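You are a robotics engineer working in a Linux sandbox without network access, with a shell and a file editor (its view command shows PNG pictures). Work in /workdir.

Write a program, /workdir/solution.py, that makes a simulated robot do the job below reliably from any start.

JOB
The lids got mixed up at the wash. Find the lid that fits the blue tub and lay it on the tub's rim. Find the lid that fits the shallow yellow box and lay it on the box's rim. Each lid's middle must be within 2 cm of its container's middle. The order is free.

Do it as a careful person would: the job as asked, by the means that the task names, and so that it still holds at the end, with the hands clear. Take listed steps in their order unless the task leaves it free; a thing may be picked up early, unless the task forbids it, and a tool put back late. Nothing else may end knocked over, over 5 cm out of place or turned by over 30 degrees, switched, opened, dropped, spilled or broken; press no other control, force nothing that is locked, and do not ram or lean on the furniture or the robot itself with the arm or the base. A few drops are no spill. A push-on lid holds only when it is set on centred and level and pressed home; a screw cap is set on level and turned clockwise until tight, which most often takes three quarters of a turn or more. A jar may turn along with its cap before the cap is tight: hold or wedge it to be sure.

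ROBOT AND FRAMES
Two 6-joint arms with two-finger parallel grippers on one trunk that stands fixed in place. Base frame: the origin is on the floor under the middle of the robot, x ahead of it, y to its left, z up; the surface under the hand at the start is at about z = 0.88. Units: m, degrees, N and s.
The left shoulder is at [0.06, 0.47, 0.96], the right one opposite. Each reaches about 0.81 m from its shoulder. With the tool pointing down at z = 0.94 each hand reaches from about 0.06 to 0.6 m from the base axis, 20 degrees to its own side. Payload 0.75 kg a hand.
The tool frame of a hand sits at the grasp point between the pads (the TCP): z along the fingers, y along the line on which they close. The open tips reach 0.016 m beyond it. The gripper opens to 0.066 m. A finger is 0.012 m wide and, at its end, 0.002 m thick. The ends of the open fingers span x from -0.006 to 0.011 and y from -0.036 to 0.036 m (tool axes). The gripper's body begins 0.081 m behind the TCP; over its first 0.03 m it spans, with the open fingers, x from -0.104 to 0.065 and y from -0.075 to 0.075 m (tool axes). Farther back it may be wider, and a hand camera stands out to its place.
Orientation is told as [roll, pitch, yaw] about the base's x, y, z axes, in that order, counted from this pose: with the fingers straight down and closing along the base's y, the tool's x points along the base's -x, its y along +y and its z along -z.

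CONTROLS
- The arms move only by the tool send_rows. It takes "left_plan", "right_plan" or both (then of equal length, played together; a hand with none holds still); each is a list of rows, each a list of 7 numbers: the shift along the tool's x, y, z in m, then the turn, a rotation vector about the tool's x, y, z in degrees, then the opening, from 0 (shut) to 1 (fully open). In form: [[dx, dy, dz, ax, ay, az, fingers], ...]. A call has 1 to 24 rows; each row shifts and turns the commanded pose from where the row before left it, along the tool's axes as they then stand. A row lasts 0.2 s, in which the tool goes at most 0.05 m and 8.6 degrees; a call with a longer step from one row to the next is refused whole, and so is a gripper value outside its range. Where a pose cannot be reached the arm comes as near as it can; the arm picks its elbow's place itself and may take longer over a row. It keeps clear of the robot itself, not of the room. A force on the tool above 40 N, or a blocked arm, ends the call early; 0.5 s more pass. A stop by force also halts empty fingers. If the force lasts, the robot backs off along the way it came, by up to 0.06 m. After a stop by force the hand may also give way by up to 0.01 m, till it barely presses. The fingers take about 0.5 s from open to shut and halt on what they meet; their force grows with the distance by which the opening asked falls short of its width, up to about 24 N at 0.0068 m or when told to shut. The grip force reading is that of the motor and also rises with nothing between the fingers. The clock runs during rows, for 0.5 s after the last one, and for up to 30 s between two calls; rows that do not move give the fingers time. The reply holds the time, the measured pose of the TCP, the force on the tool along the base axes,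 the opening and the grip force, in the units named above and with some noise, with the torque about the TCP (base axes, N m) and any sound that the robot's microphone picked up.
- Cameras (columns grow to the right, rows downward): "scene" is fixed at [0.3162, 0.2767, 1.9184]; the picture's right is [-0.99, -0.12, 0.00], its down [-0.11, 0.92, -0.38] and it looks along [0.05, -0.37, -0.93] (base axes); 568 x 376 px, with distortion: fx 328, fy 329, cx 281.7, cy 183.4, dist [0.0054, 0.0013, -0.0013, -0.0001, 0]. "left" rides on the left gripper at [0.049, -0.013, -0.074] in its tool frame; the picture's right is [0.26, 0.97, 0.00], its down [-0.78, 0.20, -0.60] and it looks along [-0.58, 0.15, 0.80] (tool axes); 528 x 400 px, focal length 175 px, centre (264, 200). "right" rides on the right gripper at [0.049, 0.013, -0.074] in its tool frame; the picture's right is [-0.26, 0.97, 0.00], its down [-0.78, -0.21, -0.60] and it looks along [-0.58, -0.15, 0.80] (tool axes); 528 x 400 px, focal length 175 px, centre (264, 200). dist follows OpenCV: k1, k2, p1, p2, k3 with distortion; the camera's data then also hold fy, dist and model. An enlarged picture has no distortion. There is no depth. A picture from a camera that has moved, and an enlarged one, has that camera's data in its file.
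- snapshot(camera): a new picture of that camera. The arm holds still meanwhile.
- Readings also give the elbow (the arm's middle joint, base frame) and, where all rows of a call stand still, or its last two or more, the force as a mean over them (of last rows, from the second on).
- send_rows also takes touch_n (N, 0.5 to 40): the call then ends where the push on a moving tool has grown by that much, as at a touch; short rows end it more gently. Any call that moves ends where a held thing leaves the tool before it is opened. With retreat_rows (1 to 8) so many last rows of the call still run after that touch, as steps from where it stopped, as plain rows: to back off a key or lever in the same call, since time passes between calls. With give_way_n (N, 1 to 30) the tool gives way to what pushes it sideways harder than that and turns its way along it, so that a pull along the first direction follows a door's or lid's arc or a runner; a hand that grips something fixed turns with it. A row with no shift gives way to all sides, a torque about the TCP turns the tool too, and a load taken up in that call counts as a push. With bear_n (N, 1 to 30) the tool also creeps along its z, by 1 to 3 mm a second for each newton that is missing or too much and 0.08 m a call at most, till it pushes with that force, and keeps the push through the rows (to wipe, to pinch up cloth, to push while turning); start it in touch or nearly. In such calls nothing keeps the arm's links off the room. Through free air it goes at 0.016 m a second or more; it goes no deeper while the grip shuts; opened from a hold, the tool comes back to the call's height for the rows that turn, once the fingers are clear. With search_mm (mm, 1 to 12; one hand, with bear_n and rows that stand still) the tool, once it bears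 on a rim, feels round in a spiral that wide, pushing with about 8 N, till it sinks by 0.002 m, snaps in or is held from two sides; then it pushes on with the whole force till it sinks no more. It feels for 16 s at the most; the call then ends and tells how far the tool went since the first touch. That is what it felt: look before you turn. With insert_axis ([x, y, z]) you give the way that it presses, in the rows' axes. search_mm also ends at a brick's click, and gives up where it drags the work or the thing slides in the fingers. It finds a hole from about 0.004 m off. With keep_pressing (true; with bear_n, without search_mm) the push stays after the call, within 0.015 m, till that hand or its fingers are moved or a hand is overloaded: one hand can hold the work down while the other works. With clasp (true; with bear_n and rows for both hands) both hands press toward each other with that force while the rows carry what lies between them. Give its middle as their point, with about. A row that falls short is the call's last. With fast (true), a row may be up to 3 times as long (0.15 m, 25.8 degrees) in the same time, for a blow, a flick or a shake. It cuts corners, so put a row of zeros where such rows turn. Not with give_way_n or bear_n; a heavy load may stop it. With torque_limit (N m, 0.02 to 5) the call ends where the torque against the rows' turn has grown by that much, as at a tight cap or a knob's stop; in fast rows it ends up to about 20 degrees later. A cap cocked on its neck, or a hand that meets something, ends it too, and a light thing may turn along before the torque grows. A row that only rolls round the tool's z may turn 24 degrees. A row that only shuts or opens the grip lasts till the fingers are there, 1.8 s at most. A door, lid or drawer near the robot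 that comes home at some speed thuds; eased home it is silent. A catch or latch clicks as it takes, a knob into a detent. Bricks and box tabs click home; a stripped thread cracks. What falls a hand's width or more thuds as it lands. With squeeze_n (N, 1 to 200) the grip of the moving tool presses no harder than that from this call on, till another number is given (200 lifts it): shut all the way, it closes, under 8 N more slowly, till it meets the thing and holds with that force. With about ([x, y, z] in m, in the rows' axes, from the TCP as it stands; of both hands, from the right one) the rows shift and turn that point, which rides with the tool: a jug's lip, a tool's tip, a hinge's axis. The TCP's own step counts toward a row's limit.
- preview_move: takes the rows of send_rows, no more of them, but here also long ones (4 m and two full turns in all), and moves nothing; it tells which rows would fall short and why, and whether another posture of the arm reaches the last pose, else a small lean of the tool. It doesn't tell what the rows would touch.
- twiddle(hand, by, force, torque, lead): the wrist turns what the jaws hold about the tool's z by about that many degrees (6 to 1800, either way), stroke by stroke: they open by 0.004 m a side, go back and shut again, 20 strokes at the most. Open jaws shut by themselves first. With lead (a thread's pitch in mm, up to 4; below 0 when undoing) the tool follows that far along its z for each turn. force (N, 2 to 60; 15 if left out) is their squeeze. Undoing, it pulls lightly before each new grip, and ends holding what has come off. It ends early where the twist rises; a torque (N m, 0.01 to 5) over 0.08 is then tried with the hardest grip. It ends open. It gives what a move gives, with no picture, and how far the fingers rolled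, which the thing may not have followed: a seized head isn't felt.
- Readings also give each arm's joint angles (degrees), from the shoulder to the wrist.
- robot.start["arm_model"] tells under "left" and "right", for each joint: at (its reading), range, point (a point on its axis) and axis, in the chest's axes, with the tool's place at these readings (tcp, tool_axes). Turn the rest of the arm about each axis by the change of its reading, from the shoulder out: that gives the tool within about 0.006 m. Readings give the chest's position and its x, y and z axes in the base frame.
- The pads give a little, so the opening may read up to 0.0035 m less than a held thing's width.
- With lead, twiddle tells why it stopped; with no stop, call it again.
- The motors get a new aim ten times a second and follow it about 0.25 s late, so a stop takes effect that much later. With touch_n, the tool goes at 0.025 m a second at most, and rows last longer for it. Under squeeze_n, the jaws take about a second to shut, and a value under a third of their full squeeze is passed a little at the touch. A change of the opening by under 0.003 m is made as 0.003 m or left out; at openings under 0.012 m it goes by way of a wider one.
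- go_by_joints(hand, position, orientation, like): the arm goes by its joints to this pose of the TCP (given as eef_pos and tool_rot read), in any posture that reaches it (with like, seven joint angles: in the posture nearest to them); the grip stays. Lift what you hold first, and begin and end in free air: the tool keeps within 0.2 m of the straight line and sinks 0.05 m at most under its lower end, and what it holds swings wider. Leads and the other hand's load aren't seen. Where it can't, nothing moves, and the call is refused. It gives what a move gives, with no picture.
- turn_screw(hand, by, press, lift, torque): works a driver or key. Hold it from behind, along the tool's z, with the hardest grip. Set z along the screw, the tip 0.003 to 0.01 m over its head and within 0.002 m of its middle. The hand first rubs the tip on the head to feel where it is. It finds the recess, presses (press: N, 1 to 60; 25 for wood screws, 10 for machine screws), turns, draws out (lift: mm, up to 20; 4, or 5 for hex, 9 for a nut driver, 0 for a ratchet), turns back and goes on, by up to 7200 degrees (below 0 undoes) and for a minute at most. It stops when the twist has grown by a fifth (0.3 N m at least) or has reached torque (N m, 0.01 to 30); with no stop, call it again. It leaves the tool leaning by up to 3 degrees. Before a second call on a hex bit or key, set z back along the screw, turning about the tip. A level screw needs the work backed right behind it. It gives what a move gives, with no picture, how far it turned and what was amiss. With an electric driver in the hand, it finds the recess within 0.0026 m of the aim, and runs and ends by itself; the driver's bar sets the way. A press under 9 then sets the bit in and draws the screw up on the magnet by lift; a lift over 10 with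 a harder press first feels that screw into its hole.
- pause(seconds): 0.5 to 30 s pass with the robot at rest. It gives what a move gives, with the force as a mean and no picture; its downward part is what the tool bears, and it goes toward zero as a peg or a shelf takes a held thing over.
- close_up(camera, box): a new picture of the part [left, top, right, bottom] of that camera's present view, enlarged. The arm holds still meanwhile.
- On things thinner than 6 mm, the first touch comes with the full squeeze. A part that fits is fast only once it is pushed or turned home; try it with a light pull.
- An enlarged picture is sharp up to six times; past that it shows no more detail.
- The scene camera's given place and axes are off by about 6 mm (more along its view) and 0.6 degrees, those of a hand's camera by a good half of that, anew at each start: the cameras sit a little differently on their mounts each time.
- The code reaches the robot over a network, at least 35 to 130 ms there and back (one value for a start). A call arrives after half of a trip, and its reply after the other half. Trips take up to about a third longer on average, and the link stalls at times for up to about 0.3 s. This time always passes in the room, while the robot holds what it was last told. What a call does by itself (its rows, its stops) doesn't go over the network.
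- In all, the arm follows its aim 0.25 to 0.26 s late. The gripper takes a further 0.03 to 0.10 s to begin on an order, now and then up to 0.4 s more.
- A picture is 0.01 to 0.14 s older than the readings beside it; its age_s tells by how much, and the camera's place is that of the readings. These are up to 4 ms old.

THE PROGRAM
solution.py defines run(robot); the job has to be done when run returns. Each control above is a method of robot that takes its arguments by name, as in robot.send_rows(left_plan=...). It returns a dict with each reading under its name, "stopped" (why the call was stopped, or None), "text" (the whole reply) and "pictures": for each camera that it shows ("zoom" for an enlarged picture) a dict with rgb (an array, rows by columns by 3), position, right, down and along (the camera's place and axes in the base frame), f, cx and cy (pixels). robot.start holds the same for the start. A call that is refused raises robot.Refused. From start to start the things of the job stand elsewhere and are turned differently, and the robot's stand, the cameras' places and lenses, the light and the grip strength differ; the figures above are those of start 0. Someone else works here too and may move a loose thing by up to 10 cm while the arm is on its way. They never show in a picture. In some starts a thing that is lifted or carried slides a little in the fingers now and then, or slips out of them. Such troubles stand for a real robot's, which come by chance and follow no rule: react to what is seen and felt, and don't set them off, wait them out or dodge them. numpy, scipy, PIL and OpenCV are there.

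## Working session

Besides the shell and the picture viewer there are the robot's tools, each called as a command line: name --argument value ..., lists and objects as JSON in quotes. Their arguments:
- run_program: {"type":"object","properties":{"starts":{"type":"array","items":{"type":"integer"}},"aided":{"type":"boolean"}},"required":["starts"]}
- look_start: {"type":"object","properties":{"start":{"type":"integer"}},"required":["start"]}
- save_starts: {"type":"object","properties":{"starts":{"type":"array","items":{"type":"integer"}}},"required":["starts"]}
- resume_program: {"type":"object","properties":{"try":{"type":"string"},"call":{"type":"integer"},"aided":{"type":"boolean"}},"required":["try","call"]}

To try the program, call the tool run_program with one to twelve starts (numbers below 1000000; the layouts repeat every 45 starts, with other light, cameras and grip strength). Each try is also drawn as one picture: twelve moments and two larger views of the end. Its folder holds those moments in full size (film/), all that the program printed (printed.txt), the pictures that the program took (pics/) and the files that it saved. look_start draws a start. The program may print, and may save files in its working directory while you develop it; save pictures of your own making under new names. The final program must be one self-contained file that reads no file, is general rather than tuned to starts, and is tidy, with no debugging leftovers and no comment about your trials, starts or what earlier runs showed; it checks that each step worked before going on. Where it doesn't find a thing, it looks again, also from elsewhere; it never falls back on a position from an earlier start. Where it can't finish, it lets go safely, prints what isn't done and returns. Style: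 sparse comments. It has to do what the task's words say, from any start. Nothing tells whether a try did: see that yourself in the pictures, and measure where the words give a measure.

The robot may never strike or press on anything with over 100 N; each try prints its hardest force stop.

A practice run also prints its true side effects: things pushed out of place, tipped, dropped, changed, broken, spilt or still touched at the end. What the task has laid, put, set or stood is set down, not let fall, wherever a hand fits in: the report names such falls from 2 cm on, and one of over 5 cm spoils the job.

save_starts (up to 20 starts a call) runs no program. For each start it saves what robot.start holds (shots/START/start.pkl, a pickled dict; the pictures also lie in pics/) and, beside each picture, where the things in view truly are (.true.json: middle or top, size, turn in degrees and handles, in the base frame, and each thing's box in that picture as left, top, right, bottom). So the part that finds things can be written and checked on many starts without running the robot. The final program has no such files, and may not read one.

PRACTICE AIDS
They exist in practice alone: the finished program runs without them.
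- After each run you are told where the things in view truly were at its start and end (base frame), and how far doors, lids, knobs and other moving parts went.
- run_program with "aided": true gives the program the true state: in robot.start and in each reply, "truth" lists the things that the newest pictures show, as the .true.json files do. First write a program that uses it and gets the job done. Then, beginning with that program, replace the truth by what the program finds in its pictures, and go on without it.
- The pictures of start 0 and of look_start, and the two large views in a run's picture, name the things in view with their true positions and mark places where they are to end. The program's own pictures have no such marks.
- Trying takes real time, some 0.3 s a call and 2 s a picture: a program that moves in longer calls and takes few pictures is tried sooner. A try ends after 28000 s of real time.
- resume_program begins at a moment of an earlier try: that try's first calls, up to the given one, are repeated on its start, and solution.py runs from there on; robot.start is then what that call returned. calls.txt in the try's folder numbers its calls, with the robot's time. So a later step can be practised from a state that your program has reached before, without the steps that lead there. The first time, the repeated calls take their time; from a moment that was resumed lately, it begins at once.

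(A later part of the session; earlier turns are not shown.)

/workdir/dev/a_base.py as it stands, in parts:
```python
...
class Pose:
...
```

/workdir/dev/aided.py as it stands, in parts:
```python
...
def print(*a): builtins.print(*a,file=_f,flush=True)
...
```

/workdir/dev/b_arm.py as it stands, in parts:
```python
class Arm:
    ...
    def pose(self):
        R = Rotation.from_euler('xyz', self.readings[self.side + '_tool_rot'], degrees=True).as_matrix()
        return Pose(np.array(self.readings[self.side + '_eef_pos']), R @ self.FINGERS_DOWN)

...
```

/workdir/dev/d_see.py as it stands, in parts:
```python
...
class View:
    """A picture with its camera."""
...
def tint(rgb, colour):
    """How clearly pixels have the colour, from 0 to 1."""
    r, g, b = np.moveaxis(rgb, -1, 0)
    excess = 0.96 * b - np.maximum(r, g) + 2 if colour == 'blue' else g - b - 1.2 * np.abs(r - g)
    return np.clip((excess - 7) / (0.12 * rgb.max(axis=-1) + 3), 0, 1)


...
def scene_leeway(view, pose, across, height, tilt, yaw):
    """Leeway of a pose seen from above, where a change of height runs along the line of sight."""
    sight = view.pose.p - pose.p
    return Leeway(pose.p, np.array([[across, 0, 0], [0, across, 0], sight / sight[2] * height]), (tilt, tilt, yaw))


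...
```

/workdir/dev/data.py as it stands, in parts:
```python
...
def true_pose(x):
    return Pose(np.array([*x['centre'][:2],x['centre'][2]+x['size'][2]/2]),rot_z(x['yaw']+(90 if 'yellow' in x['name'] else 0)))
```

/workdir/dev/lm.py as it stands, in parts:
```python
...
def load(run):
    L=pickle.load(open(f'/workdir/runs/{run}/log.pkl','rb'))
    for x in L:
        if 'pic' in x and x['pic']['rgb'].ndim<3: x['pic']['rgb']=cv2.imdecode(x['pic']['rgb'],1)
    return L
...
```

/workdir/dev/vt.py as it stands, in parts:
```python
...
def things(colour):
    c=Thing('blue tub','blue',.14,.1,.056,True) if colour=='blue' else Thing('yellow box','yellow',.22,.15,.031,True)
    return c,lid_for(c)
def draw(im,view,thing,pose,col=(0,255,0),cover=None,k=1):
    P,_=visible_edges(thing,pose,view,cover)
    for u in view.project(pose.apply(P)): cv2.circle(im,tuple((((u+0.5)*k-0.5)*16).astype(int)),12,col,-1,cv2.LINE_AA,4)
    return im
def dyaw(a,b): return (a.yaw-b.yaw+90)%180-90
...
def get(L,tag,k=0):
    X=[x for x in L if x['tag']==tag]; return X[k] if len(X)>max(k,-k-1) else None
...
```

```bash
cd /workdir; cat dev/d_see.py
```

```text
def colour_cast(rgb):
    """Channel gains that make the greyish parts of a picture grey, and the level at which it burns out."""
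    pixels = rgb[::4, ::4].reshape(-1, 3) + 1
    white = max(225, np.percentile(pixels.min(axis=1), 99))
    pixels = pixels[(pixels.max(axis=1) < white - 10) & (pixels.max(axis=1) > 70)]
    gains = np.ones(3)
    for limit in (1.6, 1.35, 1.25):
        grey = pixels[(pixels * gains).max(axis=1) < limit * (pixels * gains).min(axis=1)]
        if len(grey) > 300:
            gains = np.median(grey[:, 1:2] / grey, axis=0)
    return gains, white


class View:
    """A picture with its camera."""

    def __init__(self, picture, cast=None):
        axes = np.stack([picture['right'], picture['down'], picture['along']], axis=1)
        self.pose = Pose(np.array(picture['position'], float), Rotation.from_matrix(axes).as_matrix())
        self.focal = np.array([picture['f'], picture.get('fy', picture['f'])])
        self.centre = np.array([picture['cx'], picture['cy']])
        self.dist = picture.get('dist', np.zeros(5))
        rgb = np.asarray(picture['rgb'], np.float32)
        self.size = np.array(rgb.shape[1::-1])
        self.cast = gains, white = cast or colour_cast(rgb)
        unburnt = np.clip((white - 5 - rgb.min(axis=2, keepdims=True)) / 35, 0, 1)
        self.rgb = (rgb * (1 + unburnt * (gains - 1))).astype(np.float32)

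    def project(self, points):
        local = (points - self.pose.p) @ self.pose.R
        x, y = np.moveaxis(local[..., :2] / np.maximum(local[..., 2:], 1e-3), -1, 0)
        k1, k2, p1, p2, k3 = self.dist
        r = np.minimum(x * x + y * y, 2)
        gain = 1 + r * (k1 + r * (k2 + r * k3)) + 2 * (p1 * y + p2 * x)
        return np.stack([x * gain + p2 * r, y * gain + p1 * r], axis=-1) * self.focal + self.centre - 0.5

    def shows(self, pixels):
        return np.all((pixels > 1) & (pixels < self.size - 2), axis=-1)


def sample(image, pixels):
    return cv2.remap(image, pixels.astype(np.float32), None, cv2.INTER_LINEAR, borderMode=cv2.BORDER_REPLICATE)


def tint(rgb, colour):
    """How clearly pixels have the colour, from 0 to 1."""
    r, g, b = np.moveaxis(rgb, -1, 0)
    excess = 0.96 * b - np.maximum(r, g) + 2 if colour == 'blue' else g - b - 1.2 * np.abs(r - g)
    return np.clip((excess - 7) / (0.12 * rgb.max(axis=-1) + 3), 0, 1)


def outline(thing, inset=0.0, depth=0.0, count=120):
    """Points round a level rectangle in the thing's frame, and the outward direction at each."""
    points, outward = [], []
    for side in range(4):
        R = rot_z(90 * side)
        along = np.linspace(-1, 1, count) * (thing.half(side + 1) - inset - 0.007)
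        points.append(R[:, 0] * (thing.half(side) - inset) + np.outer(along, R[:, 1]) - UP * depth)
        outward.append(np.tile(R[:, 0], (count, 1)))
    return np.concatenate(points), np.concatenate(outward)


def sighted_through(thing, points, eye):
    """Whether the lines from points to an eye, all in the thing's frame, cross its top."""
    share = points[:, 2] / (points[:, 2] - eye[2] + 1e-9)
    crossing = points + share[:, None] * (eye - points)
    return (share > -0.05) & (share < 1) & np.all(np.abs(crossing[:, :2]) < [thing.half(0), thing.half(1)], axis=1)


def visible_edges(thing, pose, view, cover):
    """The thing's edges that face the camera and are not hidden under cover."""
    eye = pose.inverse().apply(view.pose.p)
    parts = [outline(thing)]
    points, outward = outline(thing, depth=thing.height)
    facing = np.sum((eye - points) * outward, axis=1) > 0
    parts.append((points[facing], outward[facing]))
    if thing.hollow:
        parts.append(outline(thing, WALL))
        points, outward = outline(thing, WALL, thing.height - WALL)
        open_to_view = sighted_through(thing, points, eye)
        parts.append((points[open_to_view], outward[open_to_view]))
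    points, outward = (np.concatenate(part) for part in zip(*parts))
    pixels = view.project(pose.apply(points))
    keep = view.shows(pixels)
    if cover:
        to_cover = cover.pose.inverse()
        keep &= ~sighted_through(cover, (to_cover @ pose).apply(points), to_cover.apply(view.pose.p))
    spacing = np.linalg.norm(np.diff(pixels, axis=0, append=pixels[-1:]), axis=1)
    run = np.cumsum(keep * ndimage.median_filter(spacing, 3))
    picked = np.unique(np.searchsorted(run, np.linspace(0, run[-1], 240)[1:-1]))
    return points[picked], outward[picked]


def edge_steps(view, thing, pose, points, outward, span):
    """Search across each edge point for sharp steps with the thing's colour on their inner side.

    Returns the search directions, the steps' offsets and weights, and the colour just inside each point.
    """
    pixels = view.project(pose.apply(points))
    tangents = view.project(pose.apply(points + 0.001 * np.cross(UP, outward))) - pixels
    tangents /= np.linalg.norm(tangents, axis=1, keepdims=True) + 1e-9
    normals = tangents[:, ::-1] * [1, -1]

    def inside(others):
        return np.sum((pixels - view.project(pose.apply(others))) * normals, axis=1)

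    normals *= np.sign(inside(points * [0.5, 0.5, 0]))[:, None]
    offsets = np.arange(-span - 45, span + 6)
    lines = pixels[:, None] + normals[:, None] * offsets[:, None]
    rgb = np.mean([sample(view.rgb, lines + tangents[:, None] * k) for k in (-3, -1.5, 0, 1.5, 3)], axis=0)
    slope = ndimage.gaussian_filter1d(rgb, 0.7, axis=1, order=1)
    sharp = np.linalg.norm(slope - ndimage.median_filter(slope, (1, 13, 1)), axis=2)
    strength = np.clip((sharp - 1.5) / (sharp + 3), 0, 1)
    colour = np.roll(ndimage.maximum_filter1d(tint(rgb, thing.colour), 3, axis=1), 3, axis=1)
    before, after = np.roll(sharp, 1, axis=1), np.roll(sharp, -1, axis=1)
    weights = strength * (0.1 + 0.9 * colour) * (sharp > before) * (sharp >= after)
    if not thing.hollow:
        # A lid's top is plain: steps with further steps inside them belong to something else.
        top = points * [1, 1, 0]
        clutter = np.cumsum(np.maximum(strength - 0.25, 0), axis=1)
        near, far = (np.take_along_axis(clutter, np.clip(np.arange(len(offsets)) - back.astype(int)[:, None], 0, None), 1)
                     for back in (np.clip(inside(top), 0, 15) + 4, np.clip(inside(top - 0.04 * outward), 4, 45)))
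        weights *= 0.2 + 0.8 * np.exp(-1.5 * np.maximum(near - far, 0))
    weights *= (np.abs(offsets) <= span) & view.shows(lines)
    peaks = offsets + 0.5 * (before - after) / np.minimum(before + after - 2 * sharp, -1e-6)
    best = np.argsort(-weights, axis=1)[:, :4 + span // 15]
    return normals, np.take_along_axis(peaks, best, 1), np.take_along_axis(weights, best, 1), colour[:, span + 45]


@dataclass
class Fit:
    u: np.ndarray
    pose: Pose
    score: float
    support: float
    doubt: float


@dataclass
class Leeway:
    """How a pose may be off: standard deviations of shifts, and of turns about a pivot."""
    pivot: np.ndarray
    shifts: np.ndarray
    degrees: tuple

    def moved(self, pose, u):
        R = turn(np.radians(self.degrees) * u[3:])
        return Pose(self.pivot + R @ (pose.p - self.pivot) + u[:3] @ self.shifts, R @ pose.R)


def match(view, thing, guess, leeway, cover, base, blurs, span=None):
    """Distinct fits near guess moved by base, best first, from random draws of edge steps."""
    noise = 2.5
    pose = leeway.moved(guess, base)
    points, outward = visible_edges(thing, pose, view, cover)
    if len(points) < 20:
        return []
    nudged = [leeway.moved(guess, base + 0.01 * axis) for axis in np.eye(6)]
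    pixels = view.project(pose.apply(points))
    rates = np.stack([view.project(other.apply(points)) - pixels for other in nudged], axis=2) / 0.01
    span = span or int(np.clip(2.5 * np.percentile(np.linalg.norm(rates, axis=2), 80), 8, 110))
    normals, peaks, weights, colour = edge_steps(view, thing, pose, points, outward, span)
    rates = np.einsum('ni,nik->nk', normals, rates)
    likely = np.exp(-0.5 * peaks ** 2 / (2 * np.sum(rates ** 2, axis=1, keepdims=True) + 4))
    chances = (likely * weights ** 2).ravel() + 1e-12
    drawn = np.random.default_rng(0).choice(len(chances), (60 + 8 * span, 6), p=chances / chances.sum())
    rows = rates[drawn // peaks.shape[1]]
    trials = rows.transpose(0, 2, 1) @ np.linalg.solve(rows @ rows.transpose(0, 2, 1) + 2 * np.eye(6),
                                                       peaks.ravel()[drawn][..., None])
    trials = base + np.vstack([np.zeros(6), trials[..., 0]])
    for blur in blurs:
        misses = (peaks - ((trials - base) @ rates.T)[..., None]).astype(np.float32)
        pulls = weights * np.exp(-0.5 * np.minimum((misses / blur) ** 2, 50))
        nearest = pulls.argmax(axis=2)[..., None]
        miss, pull = (np.take_along_axis(values, nearest, 2)[..., 0] for values in (misses, pulls))
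        weighted = pull[:, None] * rates.T / noise ** 2
        information = weighted @ rates + np.eye(6)
        trials = trials + np.linalg.solve(information, weighted @ miss[..., None] - trials[..., None])[..., 0]
    scores = (pull.sum(axis=1) - 0.5 * np.sum(trials ** 2, axis=1)) / (len(points) + 20)
    corners = outline(thing, count=2)[0]
    sway = np.stack([other.apply(corners) - pose.apply(corners) for other in nudged], axis=2) / 0.01
    fits = []
    for k in np.argsort(-scores)[:100]:
        if all(np.abs(rates @ (trials[k] - other.u)).mean() > 2.5 for other in fits):
            doubt = np.sqrt(np.einsum('nik,kl,nil->n', sway, np.linalg.inv(information[k]), sway).max())
            support = pull[k].sum() / (0.1 + 0.9 * colour).sum()
            fits.append(Fit(trials[k], leeway.moved(guess, trials[k]), scores[k], support, doubt))
    return fits


def fit(view, thing, guess, leeway, cover=None):
    """The pose near a guess at which the thing's edges best match the picture."""
    fits = match(view, thing, guess, leeway, cover, np.zeros(6), (6, 4, 3, 3))
    for count, span, blurs in (8, 20, (4, 3, 2, 2)), (4, 10, (2, 1.5, 1.5)), (3, 6, (1.5, 1.2, 1, 1)):
        fits = [new for old in fits[:count] for new in match(view, thing, guess, leeway, cover, old.u, blurs, span)[:1]]
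        fits.sort(key=lambda result: -result.score)
    return fits[0] if fits else Fit(np.zeros(6), guess, 0, 0, 1)


def scene_leeway(view, pose, across, height, tilt, yaw):
    """Leeway of a pose seen from above, where a change of height runs along the line of sight."""
    sight = view.pose.p - pose.p
    return Leeway(pose.p, np.array([[across, 0, 0], [0, across, 0], sight / sight[2] * height]), (tilt, tilt, yaw))


def sightings(view, thing, count=4):
    """Rough level poses of the best rectangles of the thing's colour and size anywhere within reach."""
    cell = 0.003
    grid = np.stack(np.meshgrid(np.arange(0.12, 0.9, cell), np.arange(-0.8, 0.8, cell), 0), axis=-1)[:, :, 0]
    radius = int(thing.length / cell * 0.65)
    around = np.stack(np.meshgrid(*[np.arange(-radius, radius + 1) * cell] * 2, 0), axis=-1)[:, :, 0]
    best = np.zeros(grid.shape[:2] + (3,))
    for z in TABLE + np.array([0.01, 0.07, 0.13, 0.19]):
        pixels = view.project(grid + UP * z)
        rgb = cv2.GaussianBlur(sample(view.rgb, pixels), (0, 0), 0.8)
        colour = (tint(rgb, thing.colour) * view.shows(pixels)).astype(np.float32)
        # Slopes are squared as complex numbers, so that opposite ones add up and crossing ones cancel.
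        slopes = np.sum((np.gradient(rgb, axis=1) + 1j * np.gradient(rgb, axis=0)) ** 2, axis=2)
        slopes *= cv2.dilate(colour, np.ones((3, 3))) / (np.abs(slopes) + 150)
        for yaw in range(0, 180, 6):
            beyond = np.abs(around @ rot_z(yaw))[..., :2] - [thing.half(0), thing.half(1)]
            border = np.exp(-0.5 * (beyond.max(axis=2) / 0.004) ** 2)
            border *= np.sign(beyond[..., 0] - beyond[..., 1]) / border.sum()
            body = (beyond.max(axis=2) < 0) * 1.0
            edges = cv2.filter2D((slopes * np.exp(-2j * np.radians(yaw))).real.astype(np.float32), -1, border)
            score = edges * np.sqrt(np.maximum(cv2.filter2D(colour, -1, body / body.sum()), 0))
            better = score > best[..., 0]
            best[better] = np.stack(np.broadcast_arrays(score[better], z, yaw), axis=1)
    poses = []
    while len(poses) < count and best[..., 0].max() > 0.08:
        at = np.unravel_index(best[..., 0].argmax(), grid.shape[:2])
        pose = Pose(grid[at] + UP * best[at][1], rot_z(best[at][2]))
        poses.append(pose)
        for z in np.unique(best[..., 1]):
            spot = pose.p + (view.pose.p - pose.p) * (z - pose.p[2]) / (view.pose.p[2] - pose.p[2])
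            best[(best[..., 1] == z) & (np.linalg.norm((grid - spot)[..., :2], axis=2) < 0.5 * thing.width), 0] = 0
    return poses
```

```bash
cd /workdir; cat dev/vt.py dev/data.py dev/lm.py dev/show.py dev/t1.py dev/t3.py dev/t4.py; ls runs | head -60
```

```text
for f in ('a_base','b_arm','c_plan','d_see','data'): exec(open(f'/workdir/dev/{f}.py').read())
np.set_printoptions(precision=1,suppress=True,linewidth=170)
def things(colour):
    c=Thing('blue tub','blue',.14,.1,.056,True) if colour=='blue' else Thing('yellow box','yellow',.22,.15,.031,True)
    return c,lid_for(c)
def draw(im,view,thing,pose,col=(0,255,0),cover=None,k=1):
    P,_=visible_edges(thing,pose,view,cover)
    for u in view.project(pose.apply(P)): cv2.circle(im,tuple((((u+0.5)*k-0.5)*16).astype(int)),12,col,-1,cv2.LINE_AA,4)
    return im
def dyaw(a,b): return (a.yaw-b.yaw+90)%180-90
_cache={}
def L_(r):
    return load(r)
def tool(rd,side):
    return Pose(np.array(rd[side+'_eef_pos']),Rotation.from_euler('xyz',rd[side+'_tool_rot'],degrees=True).as_matrix()@Arm.FINGERS_DOWN)
def get(L,tag,k=0):
    X=[x for x in L if x['tag']==tag]; return X[k] if len(X)>max(k,-k-1) else None
def flat(g):
    return Pose(np.array([*g.p[:2],-0.004]),tool_axes(heading(g.R[:,2]),0,np.copysign(90,g.R[2,1])))
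import pickle,glob,json,cv2,numpy as np,os,sys,time
sys.path.insert(0,'/workdir/dev')
from lm import load,montage
RUNS=sorted(os.path.basename(os.path.dirname(p)) for p in glob.glob('/workdir/runs/0[01][09]_*/log.pkl'))
NAMES={'blue':('blue tub','blue tub lid'),'yellow':('yellow food box','yellow food box lid')}
def true_pose(x):
    return Pose(np.array([*x['centre'][:2],x['centre'][2]+x['size'][2]/2]),rot_z(x['yaw']+(90 if 'yellow' in x['name'] else 0)))
import sys,pickle,cv2,numpy as np
# usage: lm.py out cols scale run:tag[#k] ...
def load(run):
    L=pickle.load(open(f'/workdir/runs/{run}/log.pkl','rb'))
    for x in L:
        if 'pic' in x and x['pic']['rgb'].ndim<3: x['pic']['rgb']=cv2.imdecode(x['pic']['rgb'],1)
    return L
def montage(ims,labels,nc,sc,out='/workdir/tmp/a.png'):
    H=max(i.shape[0] for i in ims); W=max(i.shape[1] for i in ims)
    M=np.zeros((H*((len(ims)+nc-1)//nc),W*nc,3),np.uint8)
    for j,(im,l) in enumerate(zip(ims,labels)):
        y,x=H*(j//nc),W*(j%nc); M[y:y+im.shape[0],x:x+im.shape[1]]=im
        cv2.putText(M,l,(x+3,y+int(14/sc)),0,0.45/sc,(255,0,0),max(1,int(1/sc)),cv2.LINE_AA)
    M=cv2.resize(M,None,fx=sc,fy=sc,interpolation=cv2.INTER_AREA); cv2.imwrite(out,M[...,::-1])
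if __name__=='__main__':
    ims,ls=[],[]; C={}
    for a in sys.argv[3:]:
        r,t=a.split(':'); k=0
        if '#' in t: t,k=t.split('#'); k=int(k)
        if r not in C: C[r]=load(r)
        x=[x for x in C[r] if x['tag']==t.replace('_',' ')][k]; ims.append(x['pic']['rgb']); ls.append(a)
    montage(ims,ls,int(sys.argv[1]),float(sys.argv[2]))
import sys; sys.path.insert(0,'/workdir/dev')
exec(open('/workdir/dev/data.py').read())
ims,ls=pickle.load(open('/workdir/tmp/ims.pkl','rb'))
idx=list(eval(sys.argv[1])); montage([ims[i] for i in idx],[ls[i] for i in idx],int(sys.argv[2]),float(sys.argv[3]))
exec(open('/workdir/dev/vt.py').read())
rng=np.random.default_rng(1); ims=[];ls=[]; Z=[]
for r in RUNS:
    L=load(r); line=r[4:].ljust(8); z=[]
    for col in NAMES:
        for k,tag in enumerate(('pot','lid')):
            x=[x for x in L if x['tag']==col+' '+tag][0]; v=View(x['pic'],View(L[0]['pic']).cast); T=true_pose(x['truth'][NAMES[col][k]]); th=things(col)[k]
            fs=[]
            for j in range(5):
                lw=scene_leeway(v,T,0.008,0.03,0.01,4); g=lw.moved(T,rng.normal(size=6)*0.7)
                fs.append(fit(v,th,g,scene_leeway(v,g,0.012,0.04,0.01,6)))
            f=max(fs,key=lambda f:f.score); bad=sum(f.pose.gap(o.pose)[0]>0.003 for o in fs)
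            o=fit(v,things(col)[1-k],f.pose,scene_leeway(v,f.pose,0.012,0.04,0.01,6))
            line+='| %3.0f %3.0f %3.0f s%.2f/%.2f u%.2f %s'%(*(f.pose.p-T.p)*1000,f.score,o.score,f.support,bad or ' '); z.append((f.pose.p-T.p)[2]*1000)
            ims.append(draw(x['pic']['rgb'].copy(),v,th,f.pose)); ls.append(r)
    print(line); Z.append(z)
Z=np.array(Z); D=Z-np.median(Z,1,keepdims=True); print(np.median(D,0),D.std(0))
pickle.dump((ims,ls),open('/workdir/tmp/ims.pkl','wb'))
exec(open('/workdir/dev/vt.py').read())
for r in RUNS:
    L=load(r); x=L[0]; v=View(x['pic']); line=r[4:].ljust(8)
    for col in NAMES:
        c,l=things(col); t0=time.time(); S=sightings(v,c); dt=time.time()-t0
        T=[true_pose(x['truth'][n]) for n in NAMES[col]]
        for s in S:
            d=[np.linalg.norm(v.project(s.p)-v.project(t.p)) for t in T]; k=int(np.argmin(d))
            fs=[fit(v,th,s,scene_leeway(v,s,0.008,0.04,0.01,5)) for th in (c,l)]
            line+=' %s(%2.0f %2.0f)%.2f/%.2f'%('CL'[k] if d[k]<15 else '-',min(d[k],99),dyaw(s,T[k]),*[f.score if f else 0 for f in fs])
        line+=' |'
    print(line)
print(dt)
exec(open('/workdir/dev/vt.py').read())
rng=np.random.default_rng(1); ims=[];ls=[];R=[]
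def survey(x,side,th,T,n=3):
    v=View(x['pic']); t=tool(x['rd'],side); fs=[]
    for j in range(n):
        g=T+rng.normal(size=3)*0.008
        fs.append(fit(v,th,g,Leeway(t.apply([0,0,-0.17]),np.eye(3)*0.014,(3,3,3))))
    f=max(fs,key=lambda f:f.score); Es=[t.inverse()@T@o.pose.inverse()@t for o in [f]+fs]
    bad=sum(Es[0].gap(e)[0]>0.004 for e in Es[1:])
    ims.append(draw(x['pic']['rgb'].copy(),v,th,f.pose)); ls.append(r+x['tag'])
    return Es[0],'s%.2f u%.2f d%2.0f %s'%(f.score,f.support,f.doubt*1000,bad or ' ')
for r in RUNS:
    if not r.startswith('010'): continue
    L=load(r)
    for col in NAMES:
        c,l=things(col); side=get(L,col+' plan')['arm']; x=get(L,col+' survey'); T=true_pose(x['truth'][NAMES[col][1]])
        E,txt=survey(x,side,l,T); line=r[4:].ljust(8)+col[0]+' E %3.0f %3.0f %3.0f a%.1f '%(*E.p*1000,Pose(np.zeros(3),np.eye(3)).gap(E)[1])+txt
        grip=flat(T.inverse()@tool(get(L,col+' take')['rd'],side)@E)
        for tag in ('highcam','overcam'):
            x=get(L,col+' '+tag); C=true_pose(x['truth'][NAMES[col][0]]); E2,txt=survey(x,side,c,C)
            P=tool(x['rd'],side)@E2@grip.inverse(); tl=x['truth'][NAMES[col][1]]; e=(P.apply([0,0,-0.004])-tl['centre'])*1000
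            line+='| %4.0f %3.0f %4.0f y%4.1f t%2.0f/%2d '%(*e,dyaw(P,true_pose(tl)),P.tilt,tl['tilt'])+txt
        print(line)
pickle.dump((ims,ls),open('/workdir/tmp/ims.pkl','wb'))
002_start1
003_start0
004_start0
005_start0
006_start1
006_start4
007_start1
008_start1
009_start10
009_start11
009_start12
009_start14
009_start19
009_start2
009_start3
009_start4
010_start0
010_start13
010_start15
010_start16
010_start17
010_start18
010_start48
010_start5
010_start6
010_start7
010_start8
010_start9
011_start0
```

View /workdir/start0/pics/000_scene.png

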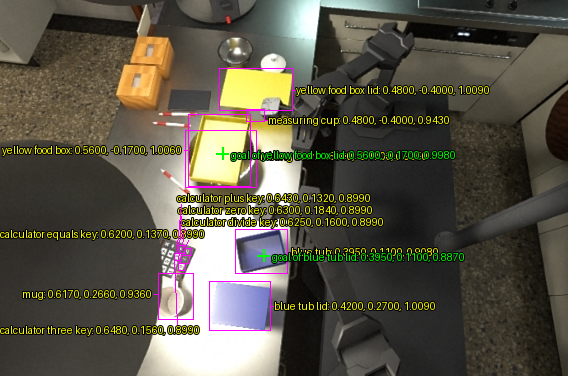

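```bash
cd /workdir; cat > dev/t5.py <<'EOF'
exec(open('/workdir/dev/vt.py').read())
rng=np.random.default_rng(1); ims=[];ls=[]
# laid / pushing / done : lid & container with cover
for r in RUNS:
    L=load(r); cast=View(L[0]['pic']).cast
    for col in NAMES:
        c,l=things(col); x=get(L,col+' pot'); v=View(x['pic'],cast); T=true_pose(x['truth'][NAMES[col][0]])
        C=fit(v,c,T,scene_leeway(v,T,0.012,0.04,0.01,6)).pose; TC=T
        line=r[4:].ljust(8)+col[0]
        for tag in ('laid','pushing','done'):
            x=get(L,col+' '+tag)
            if x is None: continue
            v=View(x['pic'],cast); TL=true_pose(x['truth'][NAMES[col][1]]); TC2=true_pose(x['truth'][NAMES[col][0]])
            rel=(TL.p-TC2.p)[:2]
            g=Pose(C.p+np.array([*rel,0.004])+np.append(rng.normal(size=2)*0.006,0),C.R)
            f=fit(v,l,g,scene_leeway(v,g,0.012,0.004,2,5))
            fc=fit(v,c,C,scene_leeway(v,C,0.01,0.002,0.01,4),cover=replace(l,pose=f.pose))
            e=((f.pose.p-C.p)[:2]-(TL.p-TC.p)[:2])*1000
            line+='| %3.0f %3.0f y%4.1f s%.2f u%.2f  c %3.0f %3.0f s%.2f d%2.0f'%(*e,dyaw(f.pose,TL)-dyaw(C,TC),f.score,f.support,*((fc.pose.p-C.p)-(TC2.p-TC.p))[:2]*1000,fc.score,fc.doubt*1000)
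            im=draw(x['pic']['rgb'].copy(),v,l,f.pose); ims.append(draw(im,v,c,fc.pose,(255,0,0),replace(l,pose=f.pose))); ls.append(r+tag)
        print(line)
pickle.dump((ims,ls),open('/workdir/tmp/ims.pkl','wb'))
EOF
python dev/t5.py
```

```text
start10 b|  -2   2 y 0.2 s0.77 u0.84  c  -2   2 s0.55 d 2|  -2   2 y 0.5 s0.66 u0.76  c  -2   1 s0.62 d 7|  -3   1 y 0.6 s0.81 u0.88  c  -1  -1 s0.77 d10
start10 y
start11 b|  -1   2 y-0.1 s0.74 u0.82  c   3   0 s0.53 d 2|   0   3 y 0.3 s0.38 u0.48  c   4   0 s0.53 d 2|   1   0 y 0.0 s0.77 u0.84  c  -1   1 s0.79 d 2
start11 y|   0  -0 y-0.8 s0.77 u0.86  c  -0  -3 s0.67 d 2|   1  -1 y-0.5 s0.53 u0.75  c   2   0 s0.54 d 2|   1  -1 y-0.5 s0.75 u0.87  c   1  -0 s0.79 d10
start12 b|   0   3 y-0.5 s0.74 u0.80  c  -0  -0 s0.58 d 2|   1   3 y-0.3 s0.55 u0.72  c  -0   0 s0.48 d 2|   1   2 y-0.2 s0.73 u0.80  c   1   2 s0.57 d 2
start12 y|   1  -0 y 0.2 s0.71 u0.84  c  -0  -0 s0.79 d 2|   0  -0 y 0.1 s0.51 u0.76  c  -0   1 s0.32 d10|   0  -1 y 0.0 s0.78 u0.87  c   5   2 s0.68 d10
start14 b|  -1   1 y-0.4 s0.76 u0.83  c  -2  19 s0.67 d 2|  -1   0 y 0.2 s0.67 u0.78  c  -0   1 s0.53 d 2|  -0   1 y 0.4 s0.74 u0.81  c  -0   0 s0.46 d 2
start14 y
start19 b|   2   2 y 0.9 s0.72 u0.79  c  -1   1 s0.58 d 2|   0   1 y 0.4 s0.33 u0.65  c   1   1 s0.37 d 2|   1   1 y 0.2 s0.73 u0.79  c   1   1 s0.58 d 2
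start19 y|  17  -1 y13.1 s0.40 u0.48  c   0  -1 s0.61 d 2|  -1  -1 y 0.4 s0.45 u0.76  c  -0   1 s0.56 d 2|   0  -1 y 0.5 s0.80 u0.89  c   5  -1 s0.67 d 2
start2  b|  -1   4 y 0.9 s0.70 u0.77  c  -2   1 s0.38 d 2|  -0   1 y-0.3 s0.40 u0.53  c  -3   1 s0.72 d 2|  -1   3 y-0.2 s0.73 u0.80  c  -3   1 s0.63 d 2
start2  y|   1   0 y-0.2 s0.74 u0.83  c  -0   1 s0.80 d 2|   1   0 y-0.3 s0.65 u0.79  c  -0   0 s0.47 d10|   0   0 y 0.5 s0.82 u0.90  c   1  -0 s0.71 d10
start3  b|   1   0 y-0.9 s0.78 u0.85  c  -1   1 s0.44 d 2|   3  -4 y 0.9 s0.42 u0.63  c  10  -2 s0.24 d 2|   2  -1 y-0.3 s0.75 u0.82  c   4   1 s0.60 d 2
start3  y|   8  20 y 1.5 s0.08 u0.18  c   1  -0 s0.57 d 2|   2  -1 y 0.5 s0.15 u0.51  c  34  -6 s0.30 d 3|   2  -0 y 0.1 s0.26 u0.67  c  15  -3 s0.35 d 2
start4  b|  -1   1 y 0.8 s0.71 u0.80  c   1  -2 s0.63 d 2|  -0  -2 y 0.6 s0.40 u0.51  c   1  -2 s0.87 d 2|  -1   0 y 0.5 s0.76 u0.84  c   0  -0 s0.71 d 2
start4  y|   0  -2 y-0.5 s0.70 u0.80  c   0  -0 s0.71 d 2|   0  -0 y-0.1 s0.40 u0.67  c   2  -0 s0.52 d 2|   1  -1 y-0.1 s0.78 u0.88  c   4  -5 s0.75 d 2
start0  b|  -1  -1 y 0.5 s0.78 u0.85  c  -0  -0 s0.62 d 2|   0   0 y-0.1 s0.64 u0.80  c   0  -0 s0.66 d10|  -1  -1 y-0.2 s0.78 u0.84  c   0  -0 s0.65 d10
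start0  y
start13 b|   1  -1 y 0.0 s0.78 u0.85  c   4  -0 s0.47 d 2|   0  -1 y-0.1 s0.53 u0.61  c   2   1 s0.61 d 2|   0  -1 y-0.2 s0.79 u0.86  c   2   1 s0.71 d 2
start13 y|   1  -2 y-0.2 s0.74 u0.81  c   0  -0 s0.71 d 2|   1  -1 y-0.1 s0.50 u0.76  c   1  -2 s0.41 d 2|   1  -1 y-0.2 s0.76 u0.83  c   9  -2 s0.54 d 2
start15 b|   1   2 y-0.3 s0.66 u0.78  c   0  -0 s0.51 d 2|  -1   0 y-0.2 s0.42 u0.69  c   1   1 s0.53 d 2|   1   1 y-0.6 s0.70 u0.77  c   0  -0 s0.58 d 2
start15 y|   1  -0 y 0.2 s0.71 u0.83  c   1  -0 s0.77 d 2|   1  -0 y 0.1 s0.43 u0.69  c   2  -0 s0.38 d10|   1  -1 y-0.1 s0.74 u0.80  c   1  -0 s0.56 d10
start16 b|   0   1 y-0.2 s0.82 u0.89  c  -1  -0 s0.48 d 2|   0   0 y 0.0 s0.49 u0.59  c   0   0 s0.80 d10|  -1   0 y 0.1 s0.79 u0.85  c   0   0 s0.80 d10
start16 y|   1  -1 y 0.1 s0.78 u0.85  c  -0  -1 s0.65 d 2|   1  -0 y 0.1 s0.55 u0.82  c   2  -1 s0.47 d 3|   0  -0 y 0.2 s0.82 u0.89  c   5   1 s0.66 d 2
start17 b|  -3  -3 y 0.7 s0.74 u0.80  c  -2  -1 s0.53 d 2|  -3  -2 y-0.3 s0.71 u0.79  c  -7  -2 s0.24 d10|  -3  -2 y-0.3 s0.71 u0.79  c  -7  -2 s0.27 d10
start17 y|   1  -2 y-0.2 s0.64 u0.76  c  -0   0 s0.51 d 2|   0  -1 y-0.3 s0.28 u0.56  c   0   0 s0.52 d 2|   0  -2 y 0.0 s0.63 u0.86  c   2  -2 s0.70 d 2
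start18 b|   2  -1 y-0.0 s0.78 u0.86  c  -2   2 s0.59 d 2|   1  -0 y 0.4 s0.40 u0.54  c   2  -2 s0.48 d 2|   1  -1 y 0.2 s0.80 u0.87  c   4  -3 s0.59 d 2
start18 y|   1  -1 y-0.2 s0.55 u0.70  c  -0  -0 s0.73 d 2|   1  -1 y-0.4 s0.41 u0.63  c   1  -0 s0.51 d 3|   1  -2 y-0.3 s0.73 u0.81  c   3  -7 s0.63 d 2
start48 b|   1   1 y-0.0 s0.83 u0.90  c   3   1 s0.57 d 2|   1   1 y-0.9 s0.72 u0.84  c   3   6 s0.52 d 2|   0   1 y-0.8 s0.81 u0.89  c   1   4 s0.81 d 2
start48 y|   0  -0 y-0.1 s0.75 u0.82  c  -0  -0 s0.79 d 2|  -1  -0 y 0.2 s0.50 u0.76  c  -0  -0 s0.51 d10|   0  -0 y 0.1 s0.83 u0.90  c   4   0 s0.79 d10
start5  b|   2  -1 y 0.5 s0.77 u0.85  c  -0   0 s0.60 d 2|  -0  -1 y-0.0 s0.34 u0.52  c   4   0 s0.53 d 2|   2  -2 y 0.3 s0.76 u0.83  c   1   0 s0.61 d 2
start5  y|   2  -2 y-0.4 s0.66 u0.78  c   0  -1 s0.69 d 2|   0  -1 y-0.0 s0.41 u0.66  c   1  -1 s0.48 d 2|   1  -2 y-0.0 s0.79 u0.85  c   7  -3 s0.71 d 2
start6  b|   0   1 y-0.6 s0.75 u0.84  c  -0  -0 s0.50 d 2|  -0   1 y-0.5 s0.41 u0.60  c   0   0 s0.59 d 2|   1   0 y 0.2 s0.76 u0.82  c   0   0 s0.65 d 2
start6  y|   1  -1 y-0.4 s0.74 u0.81  c   0  -1 s0.70 d 2|   1  -0 y 0.4 s0.52 u0.78  c   4  -2 s0.40 d 2|   2  -0 y 0.4 s0.73 u0.80  c  -0  -2 s0.56 d 2
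start7  b|   2   1 y-0.1 s0.68 u0.79  c  -0  -0 s0.49 d 2|   1   1 y-0.3 s0.49 u0.74  c   5   5 s0.42 d 2|   1  -0 y-0.7 s0.79 u0.87  c   5  -1 s0.48 d 2
start7  y|   2  -0 y 0.4 s0.20 u0.37  c   0   0 s0.77 d 2|  -0  -1 y 0.4 s0.21 u0.57  c   7  -0 s0.22 d 3|  -0  -1 y 0.4 s0.43 u0.63  c   1   0 s0.48 d 2
start8  b|  -3  -2 y-0.6 s0.68 u0.74  c   1   5 s0.46 d 2|  -3  -2 y-0.4 s0.51 u0.65  c   1  -1 s0.57 d10|  -3   0 y-0.4 s0.72 u0.80  c   1  -1 s0.79 d10
start8  y|   0   0 y-0.3 s0.78 u0.85  c  -0   1 s0.72 d 2|  -0   1 y 0.2 s0.57 u0.81  c   0  -1 s0.48 d 2|  -0  -0 y 0.2 s0.81 u0.88  c   7  -2 s0.65 d 2
start9  b|  -0  -1 y 0.3 s0.76 u0.83  c  -0  -0 s0.57 d 2|  -0  -2 y 0.1 s0.57 u0.75  c  -0   0 s0.68 d11|  -0  -0 y-0.3 s0.83 u0.90  c   3  -1 s0.69 d 2
start9  y|   0  -1 y-0.0 s0.80 u0.87  c   0   0 s0.78 d 2|   0  -0 y-0.0 s0.60 u0.80  c   1   1 s0.54 d 2|   0  -0 y 0.1 s0.82 u0.89  c   6   0 s0.74 d 2
```

```bash
cd /workdir; python - <<'EOF'
import pickle
ims,ls=pickle.load(open('tmp/ims.pkl','rb'))
print([(i,l) for i,l in enumerate(ls) if any(k in l for k in ('start3l','start3p','start3d','start19','start7','start14'))])
EOF
```

```text
[(15, '009_start14laid'), (16, '009_start14pushing'), (17, '009_start14done'), (18, '009_start19laid'), (19, '009_start19pushing'), (20, '009_start19done'), (21, '009_start19laid'), (22, '009_start19pushing'), (23, '009_start19done'), (30, '009_start3laid'), (31, '009_start3pushing'), (32, '009_start3done'), (33, '009_start3laid'), (34, '009_start3pushing'), (35, '009_start3done'), (93, '010_start7laid'), (94, '010_start7pushing'), (95, '010_start7done'), (96, '010_start7laid'), (97, '010_start7pushing'), (98, '010_start7done')]
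```

```bash
cd /workdir; python dev/show.py "[15,21,33,35,96,98]" 3 0.7
```

```text
(no output)
```

View /workdir/tmp/a.png

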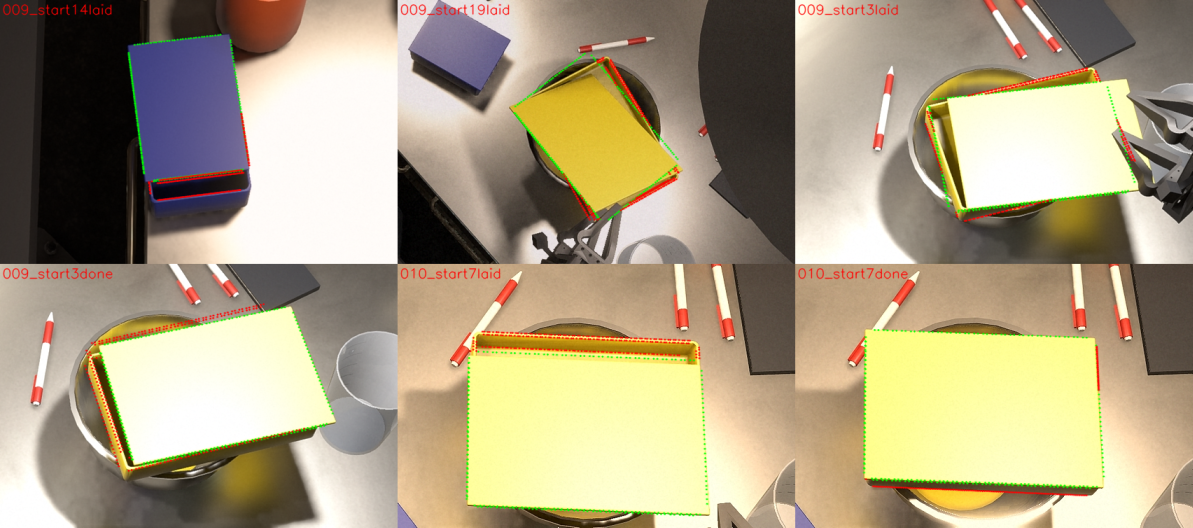

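```bash
cd /workdir; cp dev/d_see.py tmp/d_see_old.py; python - <<'EOF'
s=open('dev/d_see.py').read()
s=s.replace("""        unburnt = np.clip((white - 5 - rgb.min(axis=2, keepdims=True)) / 35, 0, 1)
""","""        unburnt = np.clip((white - 5 - rgb) / 35, 0, 1)
""")
s=s.replace("""    colour = np.roll(ndimage.maximum_filter1d(tint(rgb, thing.colour), 3, axis=1), 3, axis=1)
""","""    glare = 0.6 * np.clip((rgb.min(axis=2) - view.cast[1] + 35) / 15, 0, 1)
    colour = np.roll(ndimage.maximum_filter1d(np.maximum(tint(rgb, thing.colour), glare), 3, axis=1), 3, axis=1)
""")
open('dev/d_see.py','w').write(s)
EOF
(python dev/t5.py | grep -E "start(3|7|19|17|14) " ) & python dev/t1.py; wait
```

```text
start14 b|  -1   1 y-0.4 s0.76 u0.83  c  -2  19 s0.68 d 2|  -1   0 y 0.2 s0.67 u0.78  c  -0   1 s0.53 d 2|  -0   1 y 0.4 s0.74 u0.81  c  -0   0 s0.35 d 2
start14 y
start19 b|   2   2 y 0.9 s0.72 u0.79  c  -1   1 s0.58 d 2|   0   1 y 0.4 s0.33 u0.65  c   1   1 s0.38 d 2|   1   1 y 0.2 s0.73 u0.79  c   1   1 s0.58 d 2
start19 y|  17  -1 y13.1 s0.40 u0.49  c   0  -1 s0.60 d 2|  -1  -1 y 0.4 s0.42 u0.75  c  -0   1 s0.58 d 2|   0  -1 y 0.5 s0.77 u0.89  c   5  -1 s0.66 d 2
start3  b|   1   0 y-0.9 s0.78 u0.85  c  -0   1 s0.44 d 2|   3  -4 y 0.9 s0.42 u0.63  c  10  -2 s0.24 d 2|   2  -1 y-0.3 s0.75 u0.82  c   4   1 s0.60 d 2
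start3  y|   2  -1 y 0.3 s0.46 u0.69  c   1   0 s0.67 d 2|   1  -1 y 0.4 s0.31 u0.64  c  27  -5 s0.30 d 3|   2  -0 y 0.0 s0.54 u0.75  c  17  -3 s0.39 d 2
start17 b|  -3  -3 y 0.7 s0.74 u0.80  c   0  -0 s0.54 d 2|  -3  -2 y-0.3 s0.71 u0.79  c  -7  -2 s0.24 d10|  -3  -2 y-0.3 s0.71 u0.79  c  -7  -2 s0.25 d10
start17 y|   1  -2 y-0.2 s0.67 u0.79  c  -0  -2 s0.53 d 2|   0  -3 y-0.1 s0.36 u0.58  c   0  -2 s0.51 d 2|   0  -2 y 0.1 s0.65 u0.82  c   2  -2 s0.67 d 2
start7  b|   2   1 y-0.1 s0.68 u0.79  c  -0  -0 s0.49 d 2|   1   1 y-0.4 s0.49 u0.74  c   5   5 s0.42 d 2|   1  -0 y-0.7 s0.79 u0.87  c   3  -3 s0.47 d 2
start7  y|   1  -1 y 0.3 s0.70 u0.82  c   0   1 s0.77 d 2|   1  -1 y 0.6 s0.44 u0.69  c   2   0 s0.47 d 2|   2  -1 y 0.5 s0.67 u0.76  c   9  -0 s0.44 d 2
start10 |   9  10   5 s0.62/0.49 u0.68 2|   6  12  -1 s0.77/0.30 u0.84  |   7  10  -1 s0.69/0.47 u0.76  |   7   8  -6 s0.68/0.33 u0.74  
start11 |  11   0  -6 s0.58/0.52 u0.65  |  14   3 -14 s0.71/0.30 u0.78  |   7  -2  -5 s0.63/0.40 u0.72 1|   4  -3  -9 s0.60/0.25 u0.83  
start12 |  11   7  -6 s0.52/0.42 u0.64  |  13   9  -7 s0.72/0.30 u0.78  |   9   3  -2 s0.71/0.58 u0.77  |   8   3  -9 s0.79/0.32 u0.87  
start14 |  -6  -0  -3 s0.56/0.50 u0.66  |  -5   3  -7 s0.71/0.32 u0.77  |  -5  -2   1 s0.49/0.38 u0.67  |  -4  -2   2 s0.64/0.26 u0.84  
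start19 |  12   8   7 s0.54/0.42 u0.67  |  13  10   3 s0.72/0.28 u0.79  |  10   6   5 s0.66/0.50 u0.73  |  10   5  -2 s0.76/0.30 u0.83  
start2  |   6   6  -8 s0.57/0.48 u0.69  |   6  10 -16 s0.75/0.30 u0.81  |   4   6 -10 s0.74/0.54 u0.81  |   4   6 -14 s0.81/0.38 u0.88  
start3  |   1 -12 -12 s0.56/0.51 u0.71  |   6 -11 -25 s0.74/0.36 u0.81  |  -0 -11  -7 s0.66/0.40 u0.75  |   4 -17 -15 s0.66/0.34 u0.72  
start4  |  -1   5 -54 s0.60/0.51 u0.68  |  -2   6 -33 s0.77/0.35 u0.85  |  -2   5 -35 s0.72/0.51 u0.79  |  -2   2 -39 s0.65/0.29 u0.76  
start0  |   8  -9  -4 s0.51/0.46 u0.60 1|   7  -7  -7 s0.78/0.31 u0.85  |   6  -8   6 s0.67/0.49 u0.75  |   7 -12   5 s0.76/0.31 u0.83  
start13 |   8   9 -17 s0.50/0.39 u0.58  |   8   9 -10 s0.75/0.28 u0.81  |   7   8  -3 s0.60/0.48 u0.68  |  10   5 -12 s0.75/0.30 u0.81  
start15 |   9   3   1 s0.51/0.50 u0.63  |  11   5  -5 s0.76/0.29 u0.83  |   8   2   5 s0.62/0.53 u0.70  |  10   1  -1 s0.80/0.34 u0.87  
start16 |  -9   7  -6 s0.56/0.52 u0.65 2|  -6   6 -12 s0.75/0.29 u0.82  | -10   3  -4 s0.66/0.49 u0.74  | -10   1  -9 s0.79/0.33 u0.86  
start17 |   4  -6   1 s0.50/0.44 u0.61 2|   3  -9 -11 s0.81/0.31 u0.88  |   0  -7  -0 s0.61/0.47 u0.76  |   4 -23 -19 s0.67/0.37 u0.73  
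start18 |  -7  -7  -7 s0.58/0.44 u0.65  |  -4  -6 -17 s0.76/0.36 u0.83  |  -7  -7  -6 s0.68/0.57 u0.78  |  -5 -10 -11 s0.70/0.31 u0.76  
start48 |   8  -6   1 s0.54/0.45 u0.70  |   9  -3  -5 s0.74/0.31 u0.80  |   7  -7   4 s0.68/0.52 u0.74  |   7  -8   1 s0.83/0.36 u0.91  
start5  |  12  11 -20 s0.59/0.47 u0.76  |  12  11 -24 s0.78/0.36 u0.85  |  13  10 -25 s0.62/0.51 u0.70  |  14   7 -30 s0.68/0.33 u0.74  
start6  |  14 -21  -7 s0.54/0.41 u0.64  |  16 -18 -17 s0.73/0.30 u0.80  |  11 -19   6 s0.64/0.45 u0.73  |  14 -22   0 s0.71/0.30 u0.78  
start7  | -12   8  -7 s0.54/0.47 u0.67  |  -8  11 -14 s0.67/0.30 u0.73  | -12   6  -9 s0.64/0.37 u0.74  | -11   3 -17 s0.72/0.30 u0.78  
start8  |   7   8 -35 s0.53/0.48 u0.69 4|   3  10 -10 s0.77/0.28 u0.84  |  -0   6  -3 s0.69/0.48 u0.79  |  -1   4  -6 s0.80/0.34 u0.86  
start9  |  15   4   9 s0.62/0.57 u0.72 1|  14   5   3 s0.77/0.28 u0.84  |  14   3  13 s0.69/0.47 u0.76  |  16   1   8 s0.77/0.33 u0.84  
[ 1.2 -4.6  3.1 -1.6] [7.8 4.1 2.4 4. ]
```

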